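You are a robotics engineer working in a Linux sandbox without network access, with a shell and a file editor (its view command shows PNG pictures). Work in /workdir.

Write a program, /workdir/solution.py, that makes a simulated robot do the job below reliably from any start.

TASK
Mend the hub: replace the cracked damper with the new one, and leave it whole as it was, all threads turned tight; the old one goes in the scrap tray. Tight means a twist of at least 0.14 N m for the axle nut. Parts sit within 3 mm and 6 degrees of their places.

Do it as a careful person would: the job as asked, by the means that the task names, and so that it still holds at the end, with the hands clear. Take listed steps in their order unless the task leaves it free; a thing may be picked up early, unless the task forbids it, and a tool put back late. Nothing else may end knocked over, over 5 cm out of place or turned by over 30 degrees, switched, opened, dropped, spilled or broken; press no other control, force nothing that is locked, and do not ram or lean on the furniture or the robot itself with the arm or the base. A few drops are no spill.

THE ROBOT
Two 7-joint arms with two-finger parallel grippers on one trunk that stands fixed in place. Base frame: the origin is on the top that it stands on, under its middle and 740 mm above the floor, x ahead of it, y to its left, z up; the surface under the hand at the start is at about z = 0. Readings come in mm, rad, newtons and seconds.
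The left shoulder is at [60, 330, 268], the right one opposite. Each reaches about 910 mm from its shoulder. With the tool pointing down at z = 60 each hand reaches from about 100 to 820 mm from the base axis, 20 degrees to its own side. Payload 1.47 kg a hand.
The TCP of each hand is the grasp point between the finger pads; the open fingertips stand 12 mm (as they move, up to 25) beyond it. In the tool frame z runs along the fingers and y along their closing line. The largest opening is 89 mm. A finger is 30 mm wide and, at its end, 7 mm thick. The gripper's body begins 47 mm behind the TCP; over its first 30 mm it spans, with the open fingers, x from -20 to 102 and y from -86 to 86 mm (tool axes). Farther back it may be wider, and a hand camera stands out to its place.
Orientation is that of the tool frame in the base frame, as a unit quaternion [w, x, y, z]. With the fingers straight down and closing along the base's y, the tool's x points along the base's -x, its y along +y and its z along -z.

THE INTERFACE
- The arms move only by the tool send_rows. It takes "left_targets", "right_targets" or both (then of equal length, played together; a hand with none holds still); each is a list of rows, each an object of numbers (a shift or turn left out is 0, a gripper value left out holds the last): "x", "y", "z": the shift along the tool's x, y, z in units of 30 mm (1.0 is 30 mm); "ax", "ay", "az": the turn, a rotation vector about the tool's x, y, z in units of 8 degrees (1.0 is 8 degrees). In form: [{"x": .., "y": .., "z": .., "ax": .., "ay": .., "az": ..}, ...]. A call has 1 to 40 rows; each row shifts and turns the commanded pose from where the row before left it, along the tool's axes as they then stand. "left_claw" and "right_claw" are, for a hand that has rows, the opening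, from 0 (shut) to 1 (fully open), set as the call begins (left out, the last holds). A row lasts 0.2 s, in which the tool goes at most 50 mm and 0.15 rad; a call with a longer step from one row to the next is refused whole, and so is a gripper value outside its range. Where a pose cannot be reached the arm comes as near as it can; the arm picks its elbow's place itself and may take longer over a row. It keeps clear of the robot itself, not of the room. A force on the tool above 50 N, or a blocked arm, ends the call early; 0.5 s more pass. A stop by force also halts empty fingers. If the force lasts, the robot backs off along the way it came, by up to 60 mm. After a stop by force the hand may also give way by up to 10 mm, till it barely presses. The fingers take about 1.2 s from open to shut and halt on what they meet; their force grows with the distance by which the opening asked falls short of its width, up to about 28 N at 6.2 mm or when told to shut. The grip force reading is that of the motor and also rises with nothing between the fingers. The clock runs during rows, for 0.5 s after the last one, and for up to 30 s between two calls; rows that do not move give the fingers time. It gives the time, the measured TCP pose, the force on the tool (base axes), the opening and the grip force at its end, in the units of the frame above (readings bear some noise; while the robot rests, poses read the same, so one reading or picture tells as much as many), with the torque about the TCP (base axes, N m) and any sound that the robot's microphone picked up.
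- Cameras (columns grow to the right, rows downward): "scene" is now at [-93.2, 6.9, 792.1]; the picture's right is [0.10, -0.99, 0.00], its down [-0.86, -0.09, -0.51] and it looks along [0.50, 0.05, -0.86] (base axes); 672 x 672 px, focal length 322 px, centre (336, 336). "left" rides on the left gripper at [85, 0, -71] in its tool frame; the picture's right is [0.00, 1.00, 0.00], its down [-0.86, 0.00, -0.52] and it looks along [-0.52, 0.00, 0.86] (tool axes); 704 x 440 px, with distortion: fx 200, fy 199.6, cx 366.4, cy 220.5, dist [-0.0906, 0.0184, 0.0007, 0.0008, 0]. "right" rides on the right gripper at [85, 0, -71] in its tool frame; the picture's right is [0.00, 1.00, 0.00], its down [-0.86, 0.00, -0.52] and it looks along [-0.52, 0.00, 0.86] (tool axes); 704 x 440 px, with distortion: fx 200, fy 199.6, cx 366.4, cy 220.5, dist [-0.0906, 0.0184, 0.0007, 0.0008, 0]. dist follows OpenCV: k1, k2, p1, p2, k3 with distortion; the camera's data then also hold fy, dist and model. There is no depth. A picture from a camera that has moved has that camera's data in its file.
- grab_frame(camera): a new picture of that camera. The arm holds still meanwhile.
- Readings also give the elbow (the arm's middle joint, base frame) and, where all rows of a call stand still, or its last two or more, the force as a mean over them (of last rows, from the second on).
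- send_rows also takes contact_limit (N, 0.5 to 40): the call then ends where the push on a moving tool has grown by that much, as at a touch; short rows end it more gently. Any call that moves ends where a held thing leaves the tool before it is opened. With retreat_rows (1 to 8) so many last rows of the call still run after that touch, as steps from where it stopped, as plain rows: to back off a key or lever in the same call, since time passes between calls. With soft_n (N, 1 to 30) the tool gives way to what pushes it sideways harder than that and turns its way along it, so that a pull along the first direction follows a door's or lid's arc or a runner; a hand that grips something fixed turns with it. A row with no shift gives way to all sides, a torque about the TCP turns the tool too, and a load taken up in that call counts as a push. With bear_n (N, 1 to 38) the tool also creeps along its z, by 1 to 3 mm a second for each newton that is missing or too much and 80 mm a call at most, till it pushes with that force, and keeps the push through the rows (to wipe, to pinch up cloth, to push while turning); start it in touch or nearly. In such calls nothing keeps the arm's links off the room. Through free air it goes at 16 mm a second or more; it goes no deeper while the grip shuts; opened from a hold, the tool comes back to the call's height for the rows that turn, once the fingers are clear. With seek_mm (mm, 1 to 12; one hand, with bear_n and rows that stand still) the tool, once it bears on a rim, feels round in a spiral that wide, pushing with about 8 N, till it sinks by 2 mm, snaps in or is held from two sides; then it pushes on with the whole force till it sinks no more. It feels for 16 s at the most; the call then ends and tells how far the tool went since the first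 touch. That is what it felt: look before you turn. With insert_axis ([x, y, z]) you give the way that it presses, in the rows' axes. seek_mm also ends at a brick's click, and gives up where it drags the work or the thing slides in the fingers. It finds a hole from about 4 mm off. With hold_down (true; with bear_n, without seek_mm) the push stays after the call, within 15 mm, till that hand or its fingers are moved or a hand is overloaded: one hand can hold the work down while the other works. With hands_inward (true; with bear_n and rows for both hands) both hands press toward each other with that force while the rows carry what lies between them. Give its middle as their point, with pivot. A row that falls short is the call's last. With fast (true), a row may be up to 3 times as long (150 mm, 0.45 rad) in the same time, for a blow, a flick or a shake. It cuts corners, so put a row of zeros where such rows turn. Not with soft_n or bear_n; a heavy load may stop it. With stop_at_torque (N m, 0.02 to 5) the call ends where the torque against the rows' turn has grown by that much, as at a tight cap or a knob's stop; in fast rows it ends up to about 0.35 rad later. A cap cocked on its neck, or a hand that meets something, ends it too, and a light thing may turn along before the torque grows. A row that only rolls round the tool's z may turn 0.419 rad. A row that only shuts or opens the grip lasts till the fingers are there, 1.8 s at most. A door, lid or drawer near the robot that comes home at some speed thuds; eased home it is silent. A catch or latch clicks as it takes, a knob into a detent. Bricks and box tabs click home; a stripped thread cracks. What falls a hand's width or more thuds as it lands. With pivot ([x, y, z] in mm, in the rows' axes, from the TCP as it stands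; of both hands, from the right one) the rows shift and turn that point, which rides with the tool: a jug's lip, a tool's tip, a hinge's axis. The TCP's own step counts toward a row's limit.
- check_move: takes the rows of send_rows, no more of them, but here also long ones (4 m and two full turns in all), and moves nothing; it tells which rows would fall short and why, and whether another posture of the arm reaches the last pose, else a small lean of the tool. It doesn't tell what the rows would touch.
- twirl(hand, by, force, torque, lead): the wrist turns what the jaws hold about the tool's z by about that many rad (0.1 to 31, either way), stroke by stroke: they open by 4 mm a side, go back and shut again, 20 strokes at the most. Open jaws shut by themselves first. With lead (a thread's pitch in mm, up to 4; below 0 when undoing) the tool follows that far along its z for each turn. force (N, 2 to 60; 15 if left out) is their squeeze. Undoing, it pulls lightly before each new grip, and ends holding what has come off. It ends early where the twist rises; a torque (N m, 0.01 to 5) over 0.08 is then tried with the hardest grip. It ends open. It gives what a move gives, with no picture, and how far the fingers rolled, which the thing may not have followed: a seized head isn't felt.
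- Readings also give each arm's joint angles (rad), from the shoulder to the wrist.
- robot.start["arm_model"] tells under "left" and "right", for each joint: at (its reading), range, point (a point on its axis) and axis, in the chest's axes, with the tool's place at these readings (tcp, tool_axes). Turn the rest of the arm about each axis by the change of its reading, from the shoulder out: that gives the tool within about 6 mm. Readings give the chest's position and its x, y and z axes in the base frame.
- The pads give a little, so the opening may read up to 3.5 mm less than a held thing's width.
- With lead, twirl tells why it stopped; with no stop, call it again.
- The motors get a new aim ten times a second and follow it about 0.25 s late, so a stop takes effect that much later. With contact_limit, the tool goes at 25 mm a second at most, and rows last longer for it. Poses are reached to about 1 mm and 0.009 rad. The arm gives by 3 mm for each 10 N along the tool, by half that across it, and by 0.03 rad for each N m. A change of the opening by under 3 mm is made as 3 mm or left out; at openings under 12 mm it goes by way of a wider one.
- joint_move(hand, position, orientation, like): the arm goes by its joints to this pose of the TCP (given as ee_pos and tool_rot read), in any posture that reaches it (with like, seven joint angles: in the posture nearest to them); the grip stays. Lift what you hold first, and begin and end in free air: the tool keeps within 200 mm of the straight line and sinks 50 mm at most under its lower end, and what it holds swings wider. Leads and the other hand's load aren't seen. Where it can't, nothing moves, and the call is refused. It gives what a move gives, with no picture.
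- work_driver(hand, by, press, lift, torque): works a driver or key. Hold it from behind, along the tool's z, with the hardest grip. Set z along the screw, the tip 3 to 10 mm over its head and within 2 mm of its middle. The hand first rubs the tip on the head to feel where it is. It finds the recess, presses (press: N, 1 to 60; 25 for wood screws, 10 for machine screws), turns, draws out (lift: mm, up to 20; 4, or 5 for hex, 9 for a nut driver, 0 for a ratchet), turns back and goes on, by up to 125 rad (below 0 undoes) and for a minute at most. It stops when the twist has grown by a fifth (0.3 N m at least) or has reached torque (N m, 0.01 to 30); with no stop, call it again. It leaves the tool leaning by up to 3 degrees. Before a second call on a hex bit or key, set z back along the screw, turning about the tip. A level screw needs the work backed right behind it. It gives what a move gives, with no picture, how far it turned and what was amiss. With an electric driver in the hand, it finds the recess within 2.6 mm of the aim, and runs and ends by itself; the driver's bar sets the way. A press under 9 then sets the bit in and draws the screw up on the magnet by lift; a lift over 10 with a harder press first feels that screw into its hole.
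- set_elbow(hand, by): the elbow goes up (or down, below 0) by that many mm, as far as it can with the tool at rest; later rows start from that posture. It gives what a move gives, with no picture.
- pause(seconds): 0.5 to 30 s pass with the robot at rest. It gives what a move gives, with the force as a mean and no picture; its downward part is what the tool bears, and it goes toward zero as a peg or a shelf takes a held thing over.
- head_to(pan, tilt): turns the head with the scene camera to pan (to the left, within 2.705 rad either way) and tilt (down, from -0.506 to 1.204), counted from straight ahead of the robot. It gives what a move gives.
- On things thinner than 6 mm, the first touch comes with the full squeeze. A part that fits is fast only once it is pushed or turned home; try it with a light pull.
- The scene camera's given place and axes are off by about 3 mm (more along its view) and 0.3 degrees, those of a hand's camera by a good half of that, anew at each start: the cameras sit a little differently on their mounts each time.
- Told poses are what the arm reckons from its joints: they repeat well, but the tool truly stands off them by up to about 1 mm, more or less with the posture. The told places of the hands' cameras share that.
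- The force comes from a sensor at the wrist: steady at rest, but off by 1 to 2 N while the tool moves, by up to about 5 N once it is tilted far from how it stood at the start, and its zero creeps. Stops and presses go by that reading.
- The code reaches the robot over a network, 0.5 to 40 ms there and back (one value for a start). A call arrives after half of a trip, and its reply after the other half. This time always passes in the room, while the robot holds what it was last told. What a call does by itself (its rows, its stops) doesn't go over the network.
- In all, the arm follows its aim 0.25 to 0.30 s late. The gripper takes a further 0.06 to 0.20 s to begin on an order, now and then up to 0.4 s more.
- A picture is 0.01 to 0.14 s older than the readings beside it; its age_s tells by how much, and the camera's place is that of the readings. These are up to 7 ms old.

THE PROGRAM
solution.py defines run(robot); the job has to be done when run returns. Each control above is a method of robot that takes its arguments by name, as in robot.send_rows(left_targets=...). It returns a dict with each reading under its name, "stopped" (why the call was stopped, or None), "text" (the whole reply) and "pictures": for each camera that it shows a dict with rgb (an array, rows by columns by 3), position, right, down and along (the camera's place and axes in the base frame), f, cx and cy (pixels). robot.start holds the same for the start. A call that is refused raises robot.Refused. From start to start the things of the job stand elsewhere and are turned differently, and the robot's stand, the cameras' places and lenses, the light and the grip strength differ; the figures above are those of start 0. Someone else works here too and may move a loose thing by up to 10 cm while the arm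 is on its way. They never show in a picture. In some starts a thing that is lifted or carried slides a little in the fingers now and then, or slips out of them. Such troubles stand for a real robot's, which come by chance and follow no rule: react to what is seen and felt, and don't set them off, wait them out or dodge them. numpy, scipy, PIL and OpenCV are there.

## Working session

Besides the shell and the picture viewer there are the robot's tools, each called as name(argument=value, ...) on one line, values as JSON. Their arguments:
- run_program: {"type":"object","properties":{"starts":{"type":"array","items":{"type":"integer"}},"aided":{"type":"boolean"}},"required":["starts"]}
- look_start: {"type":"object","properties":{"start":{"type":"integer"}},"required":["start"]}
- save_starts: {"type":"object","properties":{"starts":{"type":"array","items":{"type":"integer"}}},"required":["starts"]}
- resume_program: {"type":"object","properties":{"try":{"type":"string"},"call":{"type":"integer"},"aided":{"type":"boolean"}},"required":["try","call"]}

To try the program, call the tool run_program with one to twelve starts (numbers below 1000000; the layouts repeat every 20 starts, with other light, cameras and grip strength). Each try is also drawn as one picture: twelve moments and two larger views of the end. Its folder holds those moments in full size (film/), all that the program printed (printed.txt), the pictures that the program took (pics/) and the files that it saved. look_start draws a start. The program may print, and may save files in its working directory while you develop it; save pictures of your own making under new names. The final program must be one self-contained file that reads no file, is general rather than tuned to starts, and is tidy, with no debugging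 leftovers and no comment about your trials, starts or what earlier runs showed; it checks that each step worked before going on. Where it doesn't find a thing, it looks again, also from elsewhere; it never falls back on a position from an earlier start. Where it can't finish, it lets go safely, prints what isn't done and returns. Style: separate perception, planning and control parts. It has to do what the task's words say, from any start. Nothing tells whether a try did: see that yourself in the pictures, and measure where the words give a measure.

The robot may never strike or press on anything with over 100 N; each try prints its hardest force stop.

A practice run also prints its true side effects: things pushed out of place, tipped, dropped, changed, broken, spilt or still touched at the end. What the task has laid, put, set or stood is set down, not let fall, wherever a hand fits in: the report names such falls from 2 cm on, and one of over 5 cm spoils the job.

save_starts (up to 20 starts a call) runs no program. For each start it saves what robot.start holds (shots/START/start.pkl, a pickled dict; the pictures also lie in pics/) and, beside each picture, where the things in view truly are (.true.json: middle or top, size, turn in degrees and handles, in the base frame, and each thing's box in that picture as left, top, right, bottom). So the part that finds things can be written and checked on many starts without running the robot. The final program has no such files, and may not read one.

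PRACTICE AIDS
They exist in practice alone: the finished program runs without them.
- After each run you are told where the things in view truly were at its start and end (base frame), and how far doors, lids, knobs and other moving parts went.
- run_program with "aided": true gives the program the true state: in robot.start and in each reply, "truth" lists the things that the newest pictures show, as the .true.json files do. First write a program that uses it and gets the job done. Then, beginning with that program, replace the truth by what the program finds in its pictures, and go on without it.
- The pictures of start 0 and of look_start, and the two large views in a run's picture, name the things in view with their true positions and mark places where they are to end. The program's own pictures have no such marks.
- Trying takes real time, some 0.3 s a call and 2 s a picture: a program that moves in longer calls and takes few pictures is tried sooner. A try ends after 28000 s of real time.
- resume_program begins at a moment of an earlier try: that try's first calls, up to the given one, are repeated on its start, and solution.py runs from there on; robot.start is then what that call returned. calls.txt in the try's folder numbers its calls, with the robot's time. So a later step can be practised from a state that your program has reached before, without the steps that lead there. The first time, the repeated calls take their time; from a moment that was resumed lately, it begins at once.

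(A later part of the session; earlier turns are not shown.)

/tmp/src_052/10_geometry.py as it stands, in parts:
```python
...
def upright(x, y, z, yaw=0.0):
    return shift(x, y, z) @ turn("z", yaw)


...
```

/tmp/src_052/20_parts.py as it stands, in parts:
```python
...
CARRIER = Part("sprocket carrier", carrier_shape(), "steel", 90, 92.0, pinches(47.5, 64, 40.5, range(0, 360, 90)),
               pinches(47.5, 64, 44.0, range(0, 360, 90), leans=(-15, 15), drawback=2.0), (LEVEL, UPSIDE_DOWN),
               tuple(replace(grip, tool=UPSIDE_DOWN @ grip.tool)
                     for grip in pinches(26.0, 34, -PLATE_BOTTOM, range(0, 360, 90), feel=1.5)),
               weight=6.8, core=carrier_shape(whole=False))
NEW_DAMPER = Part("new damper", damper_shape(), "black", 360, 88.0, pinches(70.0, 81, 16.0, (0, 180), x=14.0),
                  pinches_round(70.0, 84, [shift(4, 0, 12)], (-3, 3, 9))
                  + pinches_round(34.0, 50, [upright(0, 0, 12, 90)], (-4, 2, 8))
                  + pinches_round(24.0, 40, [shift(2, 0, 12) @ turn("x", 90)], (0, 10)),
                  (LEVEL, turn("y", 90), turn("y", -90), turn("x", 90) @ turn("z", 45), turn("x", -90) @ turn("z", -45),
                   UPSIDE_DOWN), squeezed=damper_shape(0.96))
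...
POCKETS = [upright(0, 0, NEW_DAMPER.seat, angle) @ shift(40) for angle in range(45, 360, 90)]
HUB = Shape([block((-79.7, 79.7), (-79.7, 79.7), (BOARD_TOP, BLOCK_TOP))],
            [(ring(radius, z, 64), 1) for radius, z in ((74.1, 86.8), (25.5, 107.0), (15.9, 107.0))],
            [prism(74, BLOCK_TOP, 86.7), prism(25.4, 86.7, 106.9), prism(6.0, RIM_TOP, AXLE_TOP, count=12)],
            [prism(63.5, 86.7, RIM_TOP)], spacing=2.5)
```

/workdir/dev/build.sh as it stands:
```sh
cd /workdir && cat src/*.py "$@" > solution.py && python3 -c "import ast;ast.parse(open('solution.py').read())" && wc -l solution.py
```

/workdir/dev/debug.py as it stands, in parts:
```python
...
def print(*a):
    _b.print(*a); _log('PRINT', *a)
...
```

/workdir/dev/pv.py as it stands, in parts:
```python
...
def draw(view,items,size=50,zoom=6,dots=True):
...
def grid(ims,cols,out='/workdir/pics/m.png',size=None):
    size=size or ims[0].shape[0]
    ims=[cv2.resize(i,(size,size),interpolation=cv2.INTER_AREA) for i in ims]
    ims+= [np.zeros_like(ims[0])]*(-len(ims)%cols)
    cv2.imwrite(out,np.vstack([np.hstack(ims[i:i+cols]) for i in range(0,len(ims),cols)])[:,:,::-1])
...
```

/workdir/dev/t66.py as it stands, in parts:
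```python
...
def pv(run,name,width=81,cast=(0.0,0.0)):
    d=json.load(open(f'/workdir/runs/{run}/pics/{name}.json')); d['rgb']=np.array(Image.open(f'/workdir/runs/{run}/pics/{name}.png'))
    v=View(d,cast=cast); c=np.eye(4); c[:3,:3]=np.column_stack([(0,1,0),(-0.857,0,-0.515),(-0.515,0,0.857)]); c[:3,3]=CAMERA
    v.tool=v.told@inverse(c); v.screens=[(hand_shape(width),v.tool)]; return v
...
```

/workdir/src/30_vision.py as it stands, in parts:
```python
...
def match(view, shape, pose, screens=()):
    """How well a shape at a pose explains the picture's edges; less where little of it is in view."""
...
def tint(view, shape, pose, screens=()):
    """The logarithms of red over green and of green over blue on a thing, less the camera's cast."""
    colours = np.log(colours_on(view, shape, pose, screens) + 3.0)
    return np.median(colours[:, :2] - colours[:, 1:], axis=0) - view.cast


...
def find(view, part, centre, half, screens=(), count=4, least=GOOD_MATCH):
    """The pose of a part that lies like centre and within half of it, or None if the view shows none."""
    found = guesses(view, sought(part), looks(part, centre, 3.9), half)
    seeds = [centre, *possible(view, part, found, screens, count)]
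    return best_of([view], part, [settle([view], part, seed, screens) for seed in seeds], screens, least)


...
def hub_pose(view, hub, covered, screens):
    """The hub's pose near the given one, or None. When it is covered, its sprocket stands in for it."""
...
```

```bash
cd /workdir; tail -32 runs/054_start97/log.txt | cut -c1-220; sh dev/build.sh; rm -rf /tmp/src_055; cp -r src /tmp/src_055; cp solution.py /tmp/solution_055.py; grep -c "_log" solution.py; python -m pyflakes solution.py 2>&1 | head
```

```text
[566]    . send_ r 1 {'right_claw': 0.4044943820224719} (284.1,-155.0,199.8 h-50.1 t0.4) F [0.1, -0.2, -0.6] Tz 0.03 w 36.4 J 0.0 -0.8 0.6 2.7 0.4 1.2 1.2 e -111 -301 510  
[568]    . send_ r 8  (284.1,-154.7,199.8 h10.1 t0.3) F [0.2, -0.1, -0.5] Tz 0.02 w 36.4 J 0.2 -0.7 0.4 2.7 0.3 1.1 0.3 e -87 -348 526  
[620]    . twirl r 0 {'by': 14.0, 'force': 30, 'torque': 0.25, 'lead': 1.25} (284.1,-155.4,197.0 h-72.8 t0.8) F [-0.1, -0.1, -0.4] Tz 0.02 w 29.2 J 0.0 -0.7 0.5 2.7 0.4 1.2 1.6 e -108 -310 513  ['fingers rolled: 13.998',
[621]    . send_ r 1 {'right_claw': 0.4044943820224719} (284.1,-155.4,197.0 h-72.8 t0.9) F [0.0, -0.4, -0.3] Tz 0.03 w 36.4 J 0.0 -0.7 0.5 2.7 0.4 1.2 1.6 e -108 -310 513  
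[624]    . send_ r 8  (283.6,-154.2,196.6 h-12.7 t0.3) F [0.0, -0.4, -0.4] Tz 0.01 w 36.4 J 0.3 -0.7 0.4 2.7 0.2 1.1 0.7 e -83 -352 528  
[671]    . twirl r 0 {'by': 14.0, 'force': 30, 'torque': 0.25, 'lead': 1.25} (284.4,-155.1,194.9 h8.9 t0.3) F [0.3, -0.6, -0.5] Tz 0.02 w 29.2 J 0.4 -0.6 0.3 2.7 0.2 1.1 0.4 e -71 -368 533 STOP the twist at the wrist ros
[672]    . send_ r 1  (284.1,-155.1,197.3 h8.9 t0.3) F [0.0, -0.5, -0.4] Tz 0.0 w 29.2 J 0.4 -0.6 0.3 2.7 0.2 1.1 0.4 e -72 -368 532  
[673]    . send_ r 1 {'right_claw': 0.0} (284.1,-155.0,197.4 h8.9 t0.3) F [0.1, -0.6, 0.1] Tz 0.06 w 19.2 J 0.4 -0.6 0.3 2.7 0.2 1.1 0.4 e -72 -368 532  
[674]    . send_ r 1 {'right_claw': 0.4044943820224719} (284.1,-155.0,197.4 h8.8 t0.3) F [-0.1, -0.6, -0.4] Tz 0.02 w 36.4 J 0.4 -0.6 0.3 2.7 0.2 1.1 0.4 e -72 -368 532  
[676]    . send_ r 3  (284.0,-155.1,242.6 h8.8 t0.2) F [0.0, -0.3, -0.4] Tz 0.01 w 36.4 J 0.4 -0.7 0.2 2.6 0.2 1.2 0.4 e -81 -372 527  
[676] look 10 right (284.5,-155.5,242.6 h8.8 t0.2)
[676] hub True (284.4,-155.1,0.0 h0.5 t0.0) m 0.58 [([284.0, -155.0], -90.0)]
[676] confirm axle nut near (284.4,-155.1,167.5 h0.5 t0.0) -> (284.3,-155.0,167.5 h15.1 t0.0) m 0.47 tint [0.13 0.55] TRUE 284,-155,167/174 h8 t0
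[677]    . send_ r 4 {'right_claw': 1.0} (284.0,-154.8,226.7 h30.1 t0.2) F [0.6, 0.1, -0.5] Tz 0.02 w 88.8 J 0.5 -0.7 0.2 2.6 0.1 1.2 0.0 e -70 -385 530  
[677] look 11 right (284.5,-155.2,226.7 h30.1 t0.2)
[677] hub True (284.7,-155.1,0.0 h0.5 t0.0) m 0.60 [([284.0, -155.0], -90.0)]
[677] confirm axle nut near (284.7,-155.1,167.5 h0.5 t0.0) -> (284.7,-155.0,167.5 h4.3 t0.0) m 0.49 tint [0.18 0.66] TRUE 284,-155,167/174 h8 t0
[682]    . send_ r 16 {'right_claw': 1.0} (283.7,-155.2,226.1 h150.0 t0.2) F [0.2, -0.4, -0.5] Tz 0.02 w 88.8 J 0.9 -0.7 -0.2 2.6 -0.2 1.2 -1.8 e -17 -454 528  
[682] look 12 right (284.2,-155.6,226.1 h150.0 t0.2)
[682] hub True (284.5,-155.0,0.0 h0.5 t0.0) m 0.60 [([284.0, -155.0], -90.0)]
[682] confirm axle nut near (284.5,-155.0,167.5 h0.5 t0.0) -> (284.5,-155.0,167.5 h6.8 t0.0) m 0.40 tint [0.15 0.62] TRUE 284,-155,167/174 h8 t0
[682] ===== check that the cracked damper is still in the tray
[682] saved state at call 215 step 13
[683]    . set_e r 0 {'by': 200} (283.7,-155.1,226.1 h149.7 t0.2) F [0.2, -0.3, -0.5] Tz 0.02 w 88.8 J 0.9 -0.7 -0.2 2.6 -0.2 1.2 -1.8 e -17 -454 528 STOP out of reach ['right : row 1']
[687]    . send_ r 20  (311.1,-459.1,331.6 h0.3 t0.4) F [0.0, -0.4, -0.8] Tz 0.01 w 88.8 J -0.1 -0.7 -0.3 2.3 -0.2 1.5 -0.3 e -92 -334 524  
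[690]    . send_ l 8 {'left_claw': 1.0} (337.0,195.7,224.2 h-30.1 t0.2) F [-1.0, 0.5, 1.0] Tz -0.01 w 88.8 J 0.7 -0.6 -0.2 2.6 -0.1 1.1 0.0 e -24 411 542  
[690] look 13 left (337.0,195.7,224.2 h-30.1 t0.2)
[690] find scrap tray near (371.5,175.1,12.1 h0.5 t0.0) 30 -> (372.4,174.6,12.1 h0.7 t0.0) m 0.82 tint [ 0.78 -0.01] TRUE 372,175,12/26 h-90 t0
[690] find cracked damper near (371.9,174.9,16.1 h-89.7 t0.0) 30 -> (371.1,174.6,16.2 h-90.2 t0.0) m 0.60 tint [0.14 0.18] TRUE 371,175,16/28 h-90 t0
[695]    . send_ l 8  (309.8,459.9,329.2 h-0.1 t0.2) F [-0.8, 0.1, 1.2] Tz -0.01 w 88.8 J 0.3 -0.8 -0.5 2.3 -0.4 1.6 -0.1 e -106 411 501  
[696]    . send_ r 2  (311.2,-459.1,331.7 h0.5 t0.2) F [0.0, -0.3, -0.7] Tz 0.01 w 88.8 J -0.1 -0.7 -0.3 2.3 -0.2 1.5 -0.3 e -92 -334 524  
[696] real seconds 234
1829 solution.py
0
python3.13: No module named pyflakes
```

run_program(starts=[106,107,108,109,110,111,112,113,114,115,116,117])

```text
start 106: the program ran to its end; ended at 747 s after 233 calls; force stops 0; side effects: none; picture: runs/055_start106/film.png
truly, at the start (base frame, mm): damper middle [205.0, 71.0, 24.0], turned 16.0 degrees; sprocket carrier middle [234.0, -105.0, 119.0], turned -90.0 degrees; axle collar middle [234.0, -105.0, 156.0], turned -90.0 degrees; axle washer middle [234.0, -105.0, 166.0], turned -90.0 degrees; axle nut middle [234.0, -105.0, 174.0], turned -90.0 degrees; scrap tray top [322.0, 225.0, 16.0], turned -90.0 degrees; scrap tray middle [322.0, 225.0, 26.0], turned -90.0 degrees; wheel hub middle [234.0, -105.0, 98.0], turned -90.0 degrees; hub board middle [302.0, -105.0, 10.0], turned -90.0 degrees
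truly, at the end (base frame, mm): damper middle [263.0, -134.0, 100.0], turned -45.0 degrees; damper middle [262.0, -77.0, 100.0], turned 45.0 degrees; damper middle [206.0, -77.0, 100.0], turned 135.0 degrees; sprocket carrier middle [235.0, -105.0, 119.0], turned -90.0 degrees; axle collar middle [234.0, -106.0, 156.0], turned -140.0 degrees; axle washer middle [234.0, -106.0, 166.0], turned -119.0 degrees; axle nut middle [234.0, -105.0, 174.0], turned -23.0 degrees; cracked damper middle [324.0, 226.0, 28.0], turned -92.0 degrees; scrap tray top [322.0, 225.0, 16.0], turned -90.0 degrees; blue work t-shirt middle [268.0, 443.0, 43.0], its own corners (two of the hem, then the upper outer ends) [[385.0, 409.0, 2.0], [315.0, 550.0, 2.0], [264.0, 521.0, 9.0], [293.0, 401.0, 1.0]], the middle of its top edge [201.0, 547.0, 5.0], 12% lying open; hub leaflet middle [580.0, -439.0, 133.0], turned -89.0 degrees; scrap tray middle [322.0, 225.0, 26.0], turned -90.0 degrees; yellow bullet plug middle [174.0, 666.0, 6.0], turned 180.0 degrees; green bullet plug middle [210.0, 696.0, 6.0], turned 180.0 degrees; red bullet plug middle [102.0, 666.0, 6.0], turned 180.0 degrees
Mishap: the collar slipped out of the fingers.

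start 107: the program ran to its end; ended at 739 s after 238 calls; force stops 0; side effects: none; picture: runs/055_start107/film.png
truly, at the start (base frame, mm): damper middle [266.0, 50.0, 24.0], turned 126.0 degrees; damper middle [206.0, -127.0, 100.0], turned 135.0 degrees; sprocket carrier middle [234.0, -155.0, 119.0], turned -90.0 degrees; axle collar middle [234.0, -155.0, 156.0], turned -90.0 degrees; axle washer middle [234.0, -155.0, 166.0], turned -90.0 degrees; axle nut middle [234.0, -155.0, 174.0], turned -90.0 degrees; scrap tray top [322.0, 175.0, 16.0], turned -90.0 degrees; hub leaflet middle [570.0, -457.0, 133.0], turned -91.0 degrees; wheel hub middle [234.0, -155.0, 98.0], turned -90.0 degrees; scrap tray middle [322.0, 175.0, 26.0], turned -90.0 degrees; hub board middle [302.0, -155.0, 10.0], turned -90.0 degrees
truly, at the end (base frame, mm): damper middle [262.0, -183.0, 100.0], turned -45.0 degrees; damper middle [262.0, -127.0, 100.0], turned 45.0 degrees; damper middle [205.0, -127.0, 100.0], turned 136.0 degrees; sprocket carrier middle [233.0, -156.0, 119.0], turned -89.0 degrees; axle collar middle [234.0, -155.0, 156.0], turned -101.0 degrees; axle washer middle [233.0, -156.0, 166.0], turned -90.0 degrees; axle nut middle [234.0, -155.0, 174.0], turned -23.0 degrees; cracked damper middle [325.0, 176.0, 28.0], turned -91.0 degrees; scrap tray top [322.0, 175.0, 16.0], turned -90.0 degrees; blue work t-shirt middle [268.0, 393.0, 43.0], its own corners (two of the hem, then the upper outer ends) [[384.0, 359.0, 2.0], [314.0, 501.0, 2.0], [264.0, 471.0, 9.0], [293.0, 351.0, 1.0]], the middle of its top edge [201.0, 497.0, 5.0], 12% lying open; hub leaflet middle [570.0, -457.0, 133.0], turned -91.0 degrees; red bullet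 plug middle [102.0, 616.0, 6.0], turned -180.0 degrees; scrap tray middle [322.0, 175.0, 26.0], turned -90.0 degrees; wheel hub middle [234.0, -155.0, 98.0], turned -90.0 degrees; hub board middle [302.0, -155.0, 10.0], turned -90.0 degrees
Mishap: the collar slipped out of the fingers.

start 108: the program ran to its end; ended at 688 s after 212 calls; force stops 0; side effects: none; picture: runs/055_start108/film.png
truly, at the start (base frame, mm): damper middle [321.0, 88.0, 24.0], turned 70.0 degrees; sprocket carrier middle [234.0, -105.0, 119.0], turned -90.0 degrees; axle collar middle [234.0, -105.0, 156.0], turned -90.0 degrees; axle washer middle [234.0, -105.0, 166.0], turned -90.0 degrees; axle nut middle [234.0, -105.0, 174.0], turned -90.0 degrees; scrap tray top [322.0, 225.0, 16.0], turned -90.0 degrees; scrap tray middle [322.0, 225.0, 26.0], turned -90.0 degrees; wheel hub middle [234.0, -105.0, 98.0], turned -90.0 degrees; hub board middle [302.0, -105.0, 10.0], turned -90.0 degrees; hub leaflet middle [578.0, -419.0, 133.0], turned -94.0 degrees
truly, at the end (base frame, mm): damper middle [263.0, -134.0, 100.0], turned -45.0 degrees; damper middle [262.0, -77.0, 100.0], turned 45.0 degrees; damper middle [206.0, -77.0, 100.0], turned 135.0 degrees; sprocket carrier middle [235.0, -106.0, 119.0], turned -90.0 degrees; axle collar middle [235.0, -105.0, 156.0], turned -97.0 degrees; axle washer middle [234.0, -105.0, 166.0], turned -120.0 degrees; axle nut middle [234.0, -105.0, 174.0], turned -35.0 degrees; cracked damper middle [327.0, 225.0, 28.0], turned -90.0 degrees; scrap tray top [322.0, 225.0, 16.0], turned -90.0 degrees; blue work t-shirt middle [268.0, 443.0, 43.0], its own corners (two of the hem, then the upper outer ends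) [[385.0, 409.0, 2.0], [315.0, 550.0, 2.0], [264.0, 521.0, 9.0], [293.0, 401.0, 1.0]], the middle of its top edge [201.0, 547.0, 5.0], 12% lying open; hub leaflet middle [578.0, -419.0, 133.0], turned -94.0 degrees; scrap tray middle [322.0, 225.0, 26.0], turned -90.0 degrees; red bullet plug middle [102.0, 666.0, 6.0], turned 180.0 degrees

start 109: the program ran to its end; ended at 705 s after 220 calls; force stops 0; side effects: none; picture: runs/055_start109/film.png
truly, at the start (base frame, mm): damper middle [221.0, 16.0, 24.0], turned -79.0 degrees; sprocket carrier middle [234.0, -155.0, 119.0], turned -90.0 degrees; axle collar middle [234.0, -155.0, 156.0], turned -90.0 degrees; axle washer middle [234.0, -155.0, 166.0], turned -90.0 degrees; axle nut middle [234.0, -155.0, 174.0], turned -90.0 degrees; scrap tray top [322.0, 175.0, 16.0], turned -90.0 degrees; scrap tray middle [322.0, 175.0, 26.0], turned -90.0 degrees; wheel hub middle [234.0, -155.0, 98.0], turned -90.0 degrees; hub leaflet middle [589.0, -402.0, 133.0], turned -89.0 degrees; hub board middle [302.0, -155.0, 10.0], turned -90.0 degrees
truly, at the end (base frame, mm): damper middle [263.0, -127.0, 100.0], turned 45.0 degrees; damper middle [206.0, -127.0, 100.0], turned 135.0 degrees; sprocket carrier middle [235.0, -156.0, 119.0], turned -90.0 degrees; axle collar middle [234.0, -155.0, 156.0], turned -81.0 degrees; axle washer middle [234.0, -155.0, 166.0], turned -90.0 degrees; axle nut middle [234.0, -155.0, 174.0], turned 22.0 degrees; cracked damper middle [324.0, 175.0, 28.0], turned -90.0 degrees; scrap tray top [322.0, 175.0, 16.0], turned -90.0 degrees; blue work t-shirt middle [268.0, 393.0, 43.0], its own corners (two of the hem, then the upper outer ends)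 [[384.0, 359.0, 2.0], [314.0, 501.0, 2.0], [264.0, 471.0, 9.0], [293.0, 351.0, 1.0]], the middle of its top edge [201.0, 497.0, 5.0], 12% lying open; hub leaflet middle [589.0, -402.0, 133.0], turned -89.0 degrees; red bullet plug middle [102.0, 616.0, 6.0], turned -180.0 degrees; scrap tray middle [322.0, 175.0, 26.0], turned -90.0 degrees; wheel hub middle [234.0, -155.0, 98.0], turned -90.0 degrees; hub board middle [302.0, -155.0, 10.0], turned -90.0 degrees

start 110: the program ran to its end; ended at 703 s after 210 calls; force stops 0; side effects: none; picture: runs/055_start110/film.png
truly, at the start (base frame, mm): damper middle [275.0, 111.0, 24.0], turned -131.0 degrees; damper middle [206.0, -27.0, 100.0], turned 135.0 degrees; sprocket carrier middle [234.0, -55.0, 119.0], turned -90.0 degrees; axle collar middle [234.0, -55.0, 156.0], turned -90.0 degrees; axle washer middle [234.0, -55.0, 166.0], turned -90.0 degrees; axle nut middle [234.0, -55.0, 174.0], turned -90.0 degrees; scrap tray top [322.0, 275.0, 16.0], turned -90.0 degrees; scrap tray middle [322.0, 275.0, 26.0], turned -90.0 degrees; wheel hub middle [234.0, -55.0, 98.0], turned -90.0 degrees; hub board middle [302.0, -55.0, 10.0], turned -90.0 degrees
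truly, at the end (base frame, mm): damper middle [263.0, -83.0, 100.0], turned -45.0 degrees; damper middle [263.0, -27.0, 100.0], turned 45.0 degrees; damper middle [206.0, -27.0, 100.0], turned 135.0 degrees; sprocket carrier middle [235.0, -55.0, 119.0], turned -90.0 degrees; axle collar middle [234.0, -55.0, 156.0], turned -97.0 degrees; axle washer middle [233.0, -55.0, 166.0], turned -91.0 degrees; axle nut middle [234.0, -55.0, 174.0], turned 126.0 degrees; cracked damper middle [325.0, 277.0, 28.0], turned -90.0 degrees; scrap tray top [322.0, 275.0, 16.0], turned -90.0 degrees; blue work t-shirt middle [268.0, 493.0, 43.0], its own corners (two of the hem, then the upper outer ends) [[385.0, 459.0, 2.0], [315.0, 600.0, 2.0], [264.0, 571.0, 9.0], [293.0, 451.0, 1.0]], the middle of its top edge [201.0, 597.0, 5.0], 12% lying open; scrap tray middle [322.0, 275.0, 26.0], turned -90.0 degrees; hub leaflet middle [591.0, -361.0, 133.0], turned -90.0 degrees; yellow bullet plug middle [174.0, 716.0, 6.0], turned 180.0 degrees; green bullet plug middle [210.0, 746.0, 6.0], turned 180.0 degrees

start 111: the program ran to its end; ended at 727 s after 218 calls; force stops 0; side effects: none; picture: runs/055_start111/film.png
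truly, at the start (base frame, mm): damper middle [340.0, 15.0, 24.0], turned -80.0 degrees; sprocket carrier middle [284.0, -155.0, 119.0], turned -90.0 degrees; axle collar middle [284.0, -155.0, 156.0], turned -90.0 degrees; axle washer middle [284.0, -155.0, 166.0], turned -90.0 degrees; axle nut middle [284.0, -155.0, 174.0], turned -90.0 degrees; scrap tray top [372.0, 175.0, 16.0], turned -90.0 degrees; wheel hub middle [284.0, -155.0, 98.0], turned -90.0 degrees; scrap tray middle [372.0, 175.0, 26.0], turned -90.0 degrees; hub board middle [352.0, -155.0, 10.0], turned -90.0 degrees
truly, at the end (base frame, mm): damper middle [312.0, -127.0, 100.0], turned 45.0 degrees; damper middle [256.0, -127.0, 100.0], turned 135.0 degrees; sprocket carrier middle [284.0, -156.0, 119.0], turned -89.0 degrees; axle collar middle [284.0, -155.0, 156.0], turned -92.0 degrees; axle washer middle [284.0, -154.0, 166.0], turned -91.0 degrees; axle nut middle [284.0, -155.0, 174.0], turned 37.0 degrees; cracked damper middle [375.0, 174.0, 28.0], turned -90.0 degrees; scrap tray top [372.0, 175.0, 16.0], turned -90.0 degrees; blue work t-shirt middle [318.0, 393.0, 43.0], its own corners (two of the hem, then the upper outer ends) [[434.0, 359.0, 2.0], [364.0, 501.0, 2.0], [314.0, 471.0, 9.0], [343.0, 351.0, 1.0]], the middle of its top edge [251.0, 497.0, 5.0], 12% lying open; red bullet plug middle [152.0, 616.0, 6.0], turned -180.0 degrees; hub leaflet middle [639.0, -450.0, 133.0], turned -90.0 degrees; wheel hub middle [284.0, -155.0, 98.0], turned -90.0 degrees; scrap tray middle [372.0, 175.0, 26.0], turned -90.0 degrees; hub board middle [352.0, -155.0, 10.0], turned -90.0 degrees

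start 112: the program ran to its end; ended at 705 s after 213 calls; force stops 0; side effects: none; picture: runs/055_start112/film.png
truly, at the start (base frame, mm): damper middle [323.0, 34.0, 24.0], turned 98.0 degrees; sprocket carrier middle [234.0, -105.0, 119.0], turned -90.0 degrees; axle collar middle [234.0, -105.0, 156.0], turned -90.0 degrees; axle washer middle [234.0, -105.0, 166.0], turned -90.0 degrees; axle nut middle [234.0, -105.0, 174.0], turned -90.0 degrees; scrap tray top [250.0, 138.0, 16.0], turned 91.0 degrees; scrap tray middle [250.0, 138.0, 26.0], turned 91.0 degrees; wheel hub middle [234.0, -105.0, 98.0], turned -90.0 degrees; hub board middle [302.0, -105.0, 10.0], turned -90.0 degrees; hub leaflet middle [583.0, -436.0, 133.0], turned -88.0 degrees
truly, at the end (base frame, mm): damper middle [263.0, -134.0, 100.0], turned -45.0 degrees; sprocket carrier middle [235.0, -106.0, 119.0], turned -90.0 degrees; axle collar middle [235.0, -105.0, 156.0], turned -92.0 degrees; axle washer middle [235.0, -106.0, 166.0], turned -90.0 degrees; axle nut middle [234.0, -105.0, 174.0], turned -23.0 degrees; cracked damper middle [251.0, 138.0, 28.0], turned -89.0 degrees; scrap tray top [250.0, 138.0, 16.0], turned 91.0 degrees; blue work t-shirt middle [268.0, 443.0, 43.0], its own corners (two of the hem, then the upper outer ends) [[384.0, 409.0, 2.0], [314.0, 551.0, 2.0], [264.0, 521.0, 9.0], [293.0, 401.0, 1.0]], the middle of its top edge [201.0, 547.0, 5.0], 12% lying open; hub leaflet middle [583.0, -436.0, 133.0], turned -88.0 degrees; red bullet plug middle [102.0, 666.0, 6.0], turned -180.0 degrees

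start 113: the program ran to its end; ended at 758 s after 237 calls; force stops 0; side effects: none; picture: runs/055_start113/film.png
truly, at the start (base frame, mm): damper middle [292.0, 67.0, 24.0], turned 124.0 degrees; sprocket carrier middle [284.0, -155.0, 119.0], turned -90.0 degrees; axle collar middle [284.0, -155.0, 156.0], turned -90.0 degrees; axle washer middle [284.0, -155.0, 166.0], turned -90.0 degrees; axle nut middle [284.0, -155.0, 174.0], turned -90.0 degrees; scrap tray top [372.0, 175.0, 16.0], turned -90.0 degrees; hub leaflet middle [617.0, -404.0, 133.0], turned -90.0 degrees; wheel hub middle [284.0, -155.0, 98.0], turned -90.0 degrees; hub board middle [352.0, -155.0, 10.0], turned -90.0 degrees; scrap tray middle [372.0, 175.0, 26.0], turned -90.0 degrees
truly, at the end (base frame, mm): damper middle [313.0, -183.0, 100.0], turned -45.0 degrees; damper middle [313.0, -126.0, 100.0], turned 46.0 degrees; damper middle [255.0, -127.0, 100.0], turned 135.0 degrees; sprocket carrier middle [284.0, -154.0, 119.0], turned -89.0 degrees; axle collar middle [284.0, -154.0, 156.0], turned -81.0 degrees; axle washer middle [284.0, -154.0, 166.0], turned -89.0 degrees; axle nut middle [284.0, -155.0, 174.0], turned 71.0 degrees; cracked damper middle [375.0, 178.0, 28.0], turned -92.0 degrees; scrap tray top [372.0, 175.0, 16.0], turned -90.0 degrees; blue work t-shirt middle [318.0, 393.0, 43.0], its own corners (two of the hem, then the upper outer ends) [[434.0, 359.0, 2.0], [364.0, 501.0, 2.0], [314.0, 471.0, 9.0], [343.0, 351.0, 1.0]], the middle of its top edge [251.0, 497.0, 5.0], 12% lying open; hub leaflet middle [617.0, -404.0, 133.0], turned -90.0 degrees; red bullet plug middle [152.0, 616.0, 6.0], turned -180.0 degrees; wheel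 hub middle [284.0, -155.0, 98.0], turned -90.0 degrees; scrap tray middle [372.0, 175.0, 26.0], turned -90.0 degrees; hub board middle [352.0, -155.0, 10.0], turned -90.0 degrees
Mishap: the right hand did not get to its goal: it fell short.

start 114: the program ran to its end; ended at 821 s after 273 calls; force stops 0; side effects: none; picture: runs/055_start114/film.png
truly, at the start (base frame, mm): damper middle [366.0, 28.0, 24.0], turned -7.0 degrees; damper middle [256.0, -127.0, 100.0], turned 135.0 degrees; sprocket carrier middle [284.0, -155.0, 119.0], turned -90.0 degrees; axle collar middle [284.0, -155.0, 156.0], turned -90.0 degrees; axle washer middle [284.0, -155.0, 166.0], turned -90.0 degrees; axle nut middle [284.0, -155.0, 174.0], turned -90.0 degrees; scrap tray top [372.0, 175.0, 16.0], turned -90.0 degrees; scrap tray middle [372.0, 175.0, 26.0], turned -90.0 degrees; wheel hub middle [284.0, -155.0, 98.0], turned -90.0 degrees; hub board middle [352.0, -155.0, 10.0], turned -90.0 degrees; blue work t-shirt middle [318.0, 393.0, 43.0], its own corners (two of the hem, then the upper outer ends) [[434.0, 359.0, 2.0], [364.0, 501.0, 2.0], [314.0, 471.0, 9.0], [343.0, 351.0, 1.0]], the middle of its top edge [251.0, 497.0, 5.0], 12% lying open
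truly, at the end (base frame, mm): damper middle [312.0, -127.0, 100.0], turned 45.0 degrees; damper middle [256.0, -127.0, 100.0], turned 136.0 degrees; sprocket carrier middle [284.0, -156.0, 119.0], turned -89.0 degrees; axle collar middle [284.0, -154.0, 156.0], turned -84.0 degrees; axle washer middle [284.0, -155.0, 166.0], turned -118.0 degrees; axle nut middle [284.0, -155.0, 174.0], turned 37.0 degrees; cracked damper middle [374.0, 175.0, 28.0], turned -90.0 degrees; scrap tray top [372.0, 175.0, 16.0], turned -90.0 degrees; blue work t-shirt middle [318.0, 393.0, 43.0], its own corners (two of the hem, then the upper outer ends) [[434.0, 359.0, 2.0], [364.0, 501.0, 2.0], [314.0, 471.0, 9.0], [343.0, 351.0, 1.0]], the middle of its top edge [251.0, 497.0, 5.0], 12% lying open; red bullet plug middle [152.0, 616.0, 6.0], turned -180.0 degrees; hub leaflet middle [643.0, -476.0, 133.0], turned -90.0 degrees; wheel hub middle [284.0, -155.0, 98.0], turned -90.0 degrees; scrap tray middle [372.0, 175.0, 26.0], turned -90.0 degrees; hub board middle [352.0, -155.0, 10.0], turned -90.0 degrees
Mishap: the sprocket carrier slipped out of the fingers.
Mishap: the collar slipped out of the fingers.

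start 115: the program ran to its end; ended at 707 s after 217 calls; force stops 0; side effects: none; picture: runs/055_start115/film.png
truly, at the start (base frame, mm): damper middle [259.0, 14.0, 24.0], turned -117.0 degrees; damper middle [256.0, -127.0, 100.0], turned 135.0 degrees; sprocket carrier middle [284.0, -155.0, 119.0], turned -90.0 degrees; axle collar middle [284.0, -155.0, 156.0], turned -90.0 degrees; axle washer middle [284.0, -155.0, 166.0], turned -90.0 degrees; axle nut middle [284.0, -155.0, 174.0], turned -90.0 degrees; scrap tray top [372.0, 175.0, 16.0], turned -90.0 degrees; wheel hub middle [284.0, -155.0, 98.0], turned -90.0 degrees; hub board middle [352.0, -155.0, 10.0], turned -90.0 degrees; hub leaflet middle [623.0, -413.0, 133.0], turned -91.0 degrees; scrap tray middle [372.0, 175.0, 26.0], turned -90.0 degrees
truly, at the end (base frame, mm): damper middle [313.0, -183.0, 100.0], turned -45.0 degrees; damper middle [312.0, -126.0, 100.0], turned 46.0 degrees; damper middle [256.0, -127.0, 100.0], turned 135.0 degrees; sprocket carrier middle [284.0, -155.0, 119.0], turned -89.0 degrees; axle collar middle [284.0, -156.0, 156.0], turned -85.0 degrees; axle washer middle [284.0, -155.0, 166.0], turned -120.0 degrees; axle nut middle [284.0, -155.0, 174.0], turned 38.0 degrees; cracked damper middle [376.0, 177.0, 28.0], turned -91.0 degrees; scrap tray top [372.0, 175.0, 16.0], turned -90.0 degrees; blue work t-shirt middle [318.0, 393.0, 43.0], its own corners (two of the hem, then the upper outer ends) [[434.0, 359.0, 2.0], [364.0, 501.0, 2.0], [314.0, 471.0, 9.0], [343.0, 351.0, 1.0]], the middle of its top edge [251.0, 497.0, 5.0], 12% lying open; red bullet plug middle [152.0, 616.0, 6.0], turned -180.0 degrees; hub leaflet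 middle [623.0, -413.0, 133.0], turned -91.0 degrees; wheel hub middle [284.0, -155.0, 98.0], turned -90.0 degrees; scrap tray middle [372.0, 175.0, 26.0], turned -90.0 degrees; hub board middle [352.0, -155.0, 10.0], turned -90.0 degrees

start 116: the program ran to its end; ended at 676 s after 209 calls; force stops 0; side effects: none; picture: runs/055_start116/film.png
truly, at the start (base frame, mm): damper middle [344.0, -29.0, 24.0], turned -136.0 degrees; sprocket carrier middle [284.0, -205.0, 119.0], turned -90.0 degrees; axle collar middle [284.0, -205.0, 156.0], turned -90.0 degrees; axle washer middle [284.0, -205.0, 166.0], turned -90.0 degrees; axle nut middle [284.0, -205.0, 174.0], turned -90.0 degrees; scrap tray top [372.0, 125.0, 16.0], turned -90.0 degrees; hub leaflet middle [630.0, -529.0, 133.0], turned -86.0 degrees; scrap tray middle [372.0, 125.0, 26.0], turned -90.0 degrees; wheel hub middle [284.0, -205.0, 98.0], turned -90.0 degrees; hub board middle [352.0, -205.0, 10.0], turned -90.0 degrees
truly, at the end (base frame, mm): damper middle [312.0, -177.0, 100.0], turned 45.0 degrees; damper middle [256.0, -177.0, 100.0], turned 135.0 degrees; sprocket carrier middle [284.0, -206.0, 119.0], turned -89.0 degrees; axle collar middle [284.0, -206.0, 156.0], turned -104.0 degrees; axle washer middle [283.0, -205.0, 166.0], turned 97.0 degrees; axle nut middle [284.0, -205.0, 174.0], turned 96.0 degrees; cracked damper middle [374.0, 126.0, 28.0], turned -91.0 degrees; scrap tray top [372.0, 125.0, 16.0], turned -90.0 degrees; blue work t-shirt middle [318.0, 343.0, 43.0], its own corners (two of the hem, then the upper outer ends) [[435.0, 309.0, 2.0], [365.0, 450.0, 2.0], [314.0, 421.0, 9.0], [343.0, 301.0, 1.0]], the middle of its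 top edge [251.0, 447.0, 5.0], 12% lying open; red bullet plug middle [152.0, 566.0, 6.0], turned 180.0 degrees; wheel hub middle [284.0, -205.0, 98.0], turned -90.0 degrees; hub leaflet middle [630.0, -529.0, 133.0], turned -86.0 degrees; hub board middle [352.0, -205.0, 10.0], turned -90.0 degrees

start 117: the program ran to its end; ended at 1221 s after 329 calls; force stops 0; side effects: none; picture: runs/055_start117/film.png
truly, at the start (base frame, mm): damper middle [306.0, 41.0, 24.0], turned -3.0 degrees; sprocket carrier middle [284.0, -155.0, 119.0], turned -90.0 degrees; axle collar middle [284.0, -155.0, 156.0], turned -90.0 degrees; axle washer middle [284.0, -155.0, 166.0], turned -90.0 degrees; axle nut middle [284.0, -155.0, 174.0], turned -90.0 degrees; scrap tray top [372.0, 175.0, 16.0], turned -90.0 degrees; wheel hub middle [284.0, -155.0, 98.0], turned -90.0 degrees; scrap tray middle [372.0, 175.0, 26.0], turned -90.0 degrees; hub board middle [352.0, -155.0, 10.0], turned -90.0 degrees
truly, at the end (base frame, mm): damper middle [312.0, -127.0, 100.0], turned 45.0 degrees; damper middle [255.0, -127.0, 100.0], turned 136.0 degrees; sprocket carrier middle [284.0, -156.0, 119.0], turned -89.0 degrees; axle collar middle [284.0, -155.0, 156.0], turned -57.0 degrees; axle washer middle [284.0, -156.0, 166.0], turned -119.0 degrees; axle nut middle [284.0, -155.0, 174.0], turned 37.0 degrees; cracked damper middle [372.0, 177.0, 28.0], turned -90.0 degrees; scrap tray top [372.0, 175.0, 16.0], turned -90.0 degrees; blue work t-shirt middle [318.0, 393.0, 43.0], its own corners (two of the hem, then the upper outer ends) [[435.0, 359.0, 2.0], [365.0, 500.0, 2.0], [314.0, 471.0, 9.0], [343.0, 351.0, 1.0]], the middle of its top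 edge [251.0, 497.0, 5.0], 12% lying open; hub leaflet middle [621.0, -484.0, 133.0], turned -88.0 degrees; red bullet plug middle [152.0, 616.0, 6.0], turned 180.0 degrees; wheel hub middle [284.0, -155.0, 98.0], turned -90.0 degrees; scrap tray middle [372.0, 175.0, 26.0], turned -90.0 degrees; hub board middle [352.0, -155.0, 10.0], turned -90.0 degrees
```

```bash
cd /workdir; sed -n 1,400p runs/055_start117/calls.txt | cut -c1-110 | awk 'NR>=95 && NR<=260' | awk '{printf "%s | ", substr($0,1,60); if (NR%3==0) print ""}' | head -70; ls runs/055_start117/pics | wc -l
```

```text
95 361.0 s send_rows | 96 362.9 s send_rows | 97 364.1 s send_rows | 
98 365.3 s send_rows | 99 365.3 s grab_frame | 100 369.4 s send_rows | 
101 369.4 s grab_frame | 102 370.8 s set_elbow | 103 372.7 s send_rows | 
104 372.7 s grab_frame | 105 373.8 s send_rows | 106 373.8 s grab_frame | 
107 382.6 s send_rows | 108 382.7 s grab_frame | 109 389.9 s set_elbow | 
110 392.1 s send_rows | 111 392.1 s grab_frame | 112 400.6 s send_rows | 
113 400.7 s grab_frame | 114 408.2 s send_rows | 115 408.2 s grab_frame | 
116 416.9 s send_rows | 117 417.0 s grab_frame | 118 423.6 s send_rows | 
119 426.6 s send_rows | 120 426.6 s grab_frame | 121 433.4 s set_elbow | 
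122 436.4 s send_rows | 123 437.8 s send_rows | 124 437.8 s grab_frame | 
125 445.2 s send_rows | 126 448.1 s send_rows | 127 448.2 s grab_frame | 
128 456.2 s send_rows | 129 456.2 s grab_frame | 130 461.2 s send_rows | 
131 465.0 s send_rows | 132 465.0 s grab_frame | 133 471.7 s send_rows | 
134 471.7 s grab_frame | 135 480.6 s send_rows | 136 482.1 s set_elbow | 
137 484.3 s send_rows | 138 484.3 s grab_frame | 139 492.0 s send_rows | 
140 494.6 s send_rows | 141 494.6 s grab_frame | 142 502.5 s send_rows | 
143 502.6 s grab_frame | 144 511.8 s send_rows | 145 514.0 s send_rows | 
146 514.0 s grab_frame | 147 521.8 s send_rows | 148 526.4 s send_rows | 
149 526.4 s grab_frame | 150 536.8 s send_rows | 151 536.8 s grab_frame | 
152 544.7 s send_rows | 153 544.7 s grab_frame | 154 553.5 s send_rows | 
155 553.5 s grab_frame | 156 576.9 s send_rows | 157 576.9 s grab_frame | 
158 581.5 s send_rows | 159 581.6 s grab_frame | 160 589.6 s send_rows | 
161 589.6 s grab_frame | 162 603.3 s send_rows | 163 603.3 s grab_frame | 
164 607.9 s send_rows | 165 608.0 s grab_frame | 166 614.9 s send_rows | 
167 614.9 s grab_frame | 168 626.4 s send_rows | 169 626.4 s grab_frame | 
170 647.7 s send_rows | 171 647.7 s grab_frame | 172 651.5 s send_rows | 
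173 651.6 s grab_frame | 174 658.2 s send_rows | 175 658.2 s grab_frame | 
176 667.4 s set_elbow | 177 672.9 s send_rows | 178 675.5 s send_rows | 
179 675.5 s grab_frame | 180 698.6 s send_rows | 181 698.6 s grab_frame | 
182 702.6 s send_rows | 183 702.6 s grab_frame | 184 710.6 s send_rows | 
185 710.6 s grab_frame | 186 722.5 s send_rows | 187 724.6 s send_rows | 
188 724.7 s grab_frame | 189 729.3 s send_rows | 190 729.3 s grab_frame | 
191 736.7 s send_rows | 192 736.8 s grab_frame | 193 748.5 s send_rows | 
194 753.0 s send_rows | 195 753.1 s grab_frame | 196 757.6 s send_rows | 
197 757.7 s grab_frame | 198 763.7 s send_rows | 199 763.7 s grab_frame | 
200 778.1 s send_rows | 201 781.1 s send_rows | 202 781.1 s grab_frame | 
203 802.9 s send_rows | 204 802.9 s grab_frame | 205 808.3 s send_rows | 
206 808.3 s grab_frame | 207 815.8 s send_rows | 208 815.8 s grab_frame | 
209 834.4 s send_rows | 210 834.4 s grab_frame | 211 866.1 s send_rows | 
212 866.2 s grab_frame | 213 870.8 s send_rows | 214 870.8 s grab_frame | 
215 879.5 s send_rows | 216 879.5 s grab_frame | 217 895.9 s set_elbow | 
218 901.1 s send_rows | 219 901.1 s grab_frame | 220 902.0 s send_rows | 
221 902.0 s grab_frame | 222 904.3 s send_rows | 223 906.2 s send_rows | 
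224 907.7 s send_rows | 225 912.7 s send_rows | 226 912.8 s grab_frame | 
227 914.3 s send_rows | 228 917.5 s send_rows | 229 918.4 s send_rows | 
230 919.6 s send_rows | 231 919.6 s grab_frame | 232 923.4 s send_rows | 
233 923.4 s grab_frame | 234 924.9 s send_rows | 235 924.9 s grab_frame | 
236 927.8 s send_rows | 237 929.9 s send_rows | 238 931.0 s send_rows | 
239 937.4 s send_rows | 240 937.5 s grab_frame | 241 938.6 s send_rows | 
242 941.7 s send_rows | 243 942.9 s send_rows | 244 944.0 s send_rows | 
245 944.0 s grab_frame | 246 945.3 s set_elbow | 247 946.9 s send_rows | 
248 948.6 s send_rows | 249 952.2 s joint_move | 250 954.4 s send_rows | 
251 954.5 s grab_frame | 252 956.5 s send_rows | 253 956.5 s grab_frame | 
254 959.6 s send_rows | 255 961.5 s send_rows | 256 962.6 s send_rows | 
257 966.2 s send_rows | 258 966.2 s grab_frame | 259 967.5 s send_rows | 
260 975.1 s send_rows | 220
```

View /workdir/runs/055_start117/film.png

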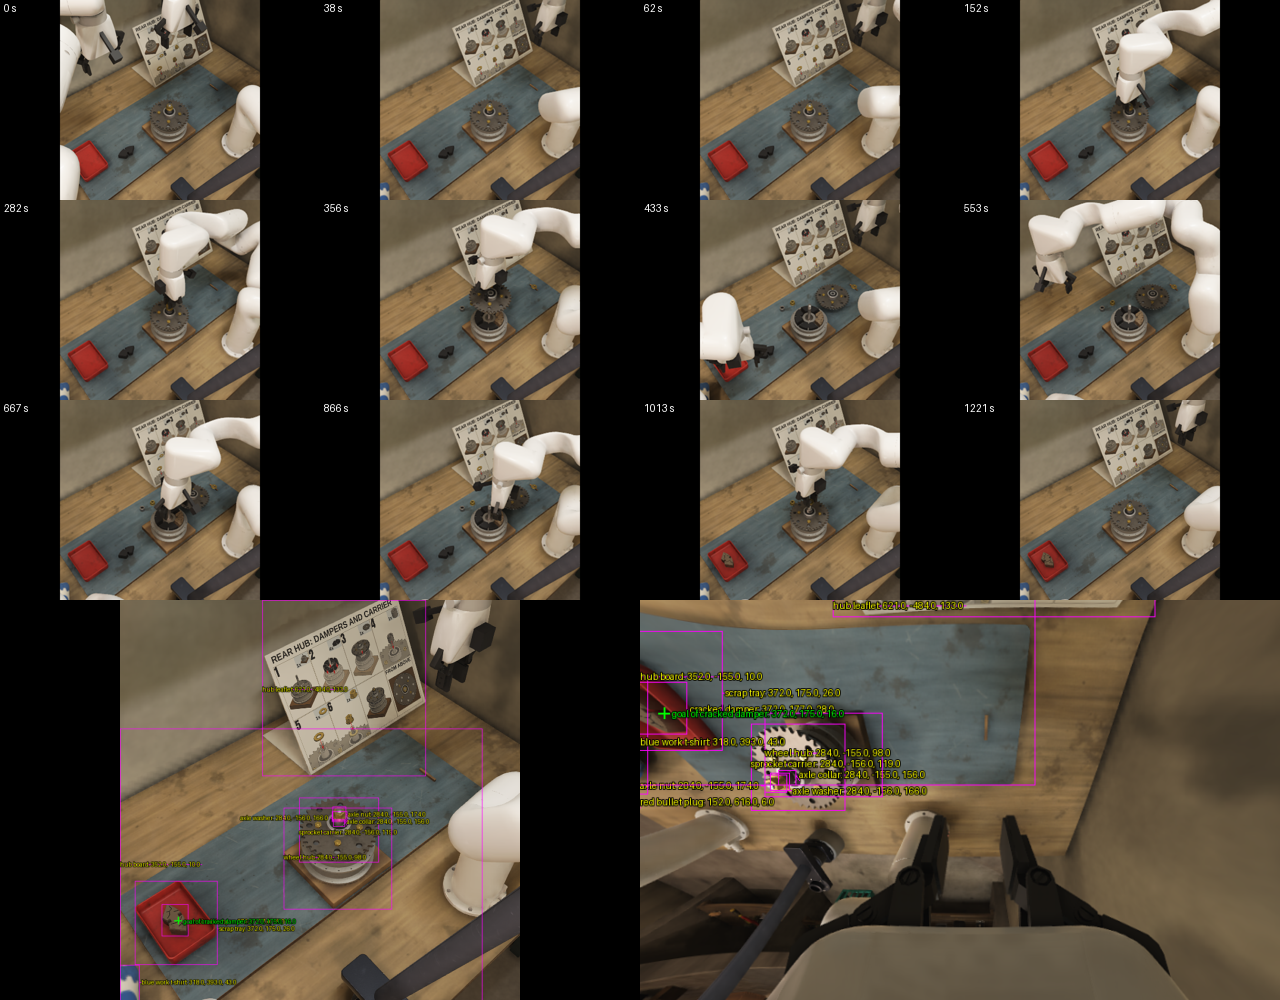

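```bash
cd /workdir; ls runs/055_start117/pics | grep png | tr '\n' ' '; cat dev/pv.py | head -30
```

```text
000_left.png 000_right.png 000_scene.png 001_right.png 006_left.png 009_left.png 011_left.png 014_left.png 016_left.png 020_right.png 023_right.png 025_right.png 028_right.png 030_right.png 034_left.png 037_left.png 041_right.png 044_right.png 064_right.png 070_right.png 072_right.png 074_right.png 081_right.png 086_right.png 089_right.png 091_right.png 097_right.png 102_right.png 104_right.png 106_right.png 112_right.png 117_right.png 119_right.png 122_right.png 124_right.png 127_right.png 130_right.png 132_right.png 135_right.png 137_right.png 140_left.png 145_right.png 148_left.png 150_left.png 154_right.png 156_right.png 160_left.png 164_right.png 166_right.png 169_left.png 173_right.png 175_right.png 177_right.png 180_right.png 182_right.png 184_right.png 187_right.png 189_right.png 191_right.png 193_right.png 196_right.png 198_right.png 200_right.png 202_right.png 207_left.png 209_left.png 212_left.png 214_left.png 217_right.png 219_right.png 221_right.png 225_left.png 227_left.png 229_left.png 232_right.png 235_right.png 237_right.png 239_right.png 241_right.png 244_right.png 246_right.png 248_right.png 251_right.png 253_right.png 259_right.png 264_right.png 266_right.png 268_right.png 273_right.png 278_right.png 284_right.png 286_right.png 292_right.png 297_right.png 299_right.png 301_right.png 306_right.png 312_right.png 314_right.png 316_right.png 322_right.png 327_right.png 329_right.png 331_right.png 336_right.png 342_right.png 344_right.png 346_right.png 361_right.png 364_left.png import pickle, json, sys, glob, time
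for f in sorted(glob.glob('/workdir/src/*.py')): exec(open(f).read())
np.set_printoptions(precision=2,suppress=True,linewidth=180)
def load(f):
    r=pickle.load(open('/workdir/runs/'+f+'.pkl','rb')); return View(list(r['pictures'].values())[0])
def draw(view,items,size=50,zoom=6,dots=True):
    c=view.project(apply(items[0][1],items[0][0].corners.mean(0))).round().astype(int)
    M=np.array([[zoom,0,(size-c[0])*zoom],[0,zoom,(size-c[1])*zoom]],float)
    im=cv2.warpAffine(view.rgb,M,(2*size*zoom,2*size*zoom),flags=cv2.INTER_CUBIC)
    im=(255*np.clip(im/ max(60,np.percentile(im,99)),0,1)**0.75).astype(np.uint8)
    for it in items if dots else ():
        for p in view.outline(*it)[1]:
            cv2.circle(im,tuple(int(v) for v in np.round(M[:,:2]@p+M[:,2])),1,(255,0,255),-1)
    return im
def grid(ims,cols,out='/workdir/pics/m.png',size=None):
    size=size or ims[0].shape[0]
    ims=[cv2.resize(i,(size,size),interpolation=cv2.INTER_AREA) for i in ims]
    ims+= [np.zeros_like(ims[0])]*(-len(ims)%cols)
    cv2.imwrite(out,np.vstack([np.hstack(ims[i:i+cols]) for i in range(0,len(ims),cols)])[:,:,::-1])
def ps(p): return f'({p[0,3]:.1f},{p[1,3]:.1f},{p[2,3]:.1f} h{heading(p):.1f} t{tilt(p):.1f})'
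def rv(run,n):
    d=pickle.load(open(glob.glob(f'/workdir/runs/{run}')[0]+f'/v{n:03d}.pkl','rb'))
    v=View(d['picture'],d['bias'],d['mount'],[(hand_shape(d['width']),d['tool'])],d.get('cast',(0.07,0.06))); v.d=d; v.tool=d['tool']
    v.truth=[t for t in d['truth'] if 'centre' in t]; return v
def T(v,name,near=None):
    ts=[t for t in v.truth if t['name']==name]
    if not ts: return None
    t=ts[0] if near is None else min(ts,key=lambda t:np.linalg.norm(np.array(t['centre'])-near[:3,3]))
    return upright(t['centre'][0],t['centre'][1],t['foot_top_z'][0],t['yaw'])
```

```bash
cd /workdir; cat > dev/t71.py <<'EOF'
exec(open('/workdir/dev/t66.py').read().split("if __n"+"ame__")[0])
run='055_start117'; hub=upright(284,-155,0,0)
# the camera's cast, as the survey finds it
cs=[]
for n in ('020','023','025','028','030'):
    v=pv(run,n+'_right',89); p=find(v,CARRIER,upright(284,-155,92),30); cs.append(tint(v,CARRIER.shape,p))
cast=np.median(cs,axis=0); print('cast',cast)
ims=[]
for n,w in (('117',89),('119',81),('122',89),('124',89),('127',89),('175',89),('177',89),('180',89),('248',89),('251',81),('253',81)):
    v=pv(run,n+'_right',w,cast); h=hub_pose(v,hub,False,[])
    h=hub if h is None else h
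    scr=[(HUB,h)]
    print(n,ps(v.tool),ps(h),[(round(match(v,NEW_DAMPER.shape,h@q,scr),2),round(float(tint(v,NEW_DAMPER.shape,h@q,scr).sum()),2)) for q in POCKETS])
    ims.append(draw(v,[(HUB,h)],size=110,zoom=2,dots=False))
grid(ims,4,size=330)
EOF
python dev/t71.py
```

```text
cast [0.13 0.17]
117 (336.8,-344.8,121.1 h-0.1 t180.0) (286.1,-157.1,0.0 h0.7 t0.0) [(0.64, -0.08), (0.7, -0.08), (0.54, 0.21), (0.64, -0.09)]
119 (282.5,-242.6,227.5 h90.0 t180.0) (285.3,-154.3,0.0 h-0.0 t0.0) [(0.75, -0.14), (0.78, -0.16), (0.75, 0.19), (0.71, -0.15)]
122 (246.1,-195.6,168.7 h45.0 t180.0) (285.8,-155.7,0.0 h0.1 t0.0) [(0.63, -0.15), (0.71, -0.16), (0.27, 0.33), (0.4, -0.09)]
124 (220.0,-205.4,226.0 h29.9 t180.0) (285.8,-156.1,0.0 h-0.0 t0.0) [(0.73, -0.14), (0.74, -0.15), (0.52, 0.32), (0.55, -0.13)]
127 (273.4,-301.5,226.4 h120.2 t180.0) (283.8,-154.0,0.0 h-0.5 t0.0) [(0.52, -0.12), (0.41, -0.11), (0.58, 0.21), (0.67, -0.14)]Traceback (most recent call last):
  File "/workdir/dev/t71.py", line 13, in <module>
    print(n,ps(v.tool),ps(h),[(round(match(v,NEW_DAMPER.shape,h@q,scr),2),round(float(tint(v,NEW_DAMPER.shape,h@q,scr).sum()),2)) for q in POCKETS])
                                                                                      ~~~~^^^^^^^^^^^^^^^^^^^^^^^^^^^^
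  File "<string>", line 247, in tint
  File "<string>", line 242, in colours_on
  File "<string>", line 81, in sample
cv2.error: OpenCV(4.12.0) /io/opencv/modules/imgproc/src/imgwarp.cpp:1703: error: (-215:Assertion failed) !_map1.empty() in function 'remap'
```

View /workdir/pics/m.png

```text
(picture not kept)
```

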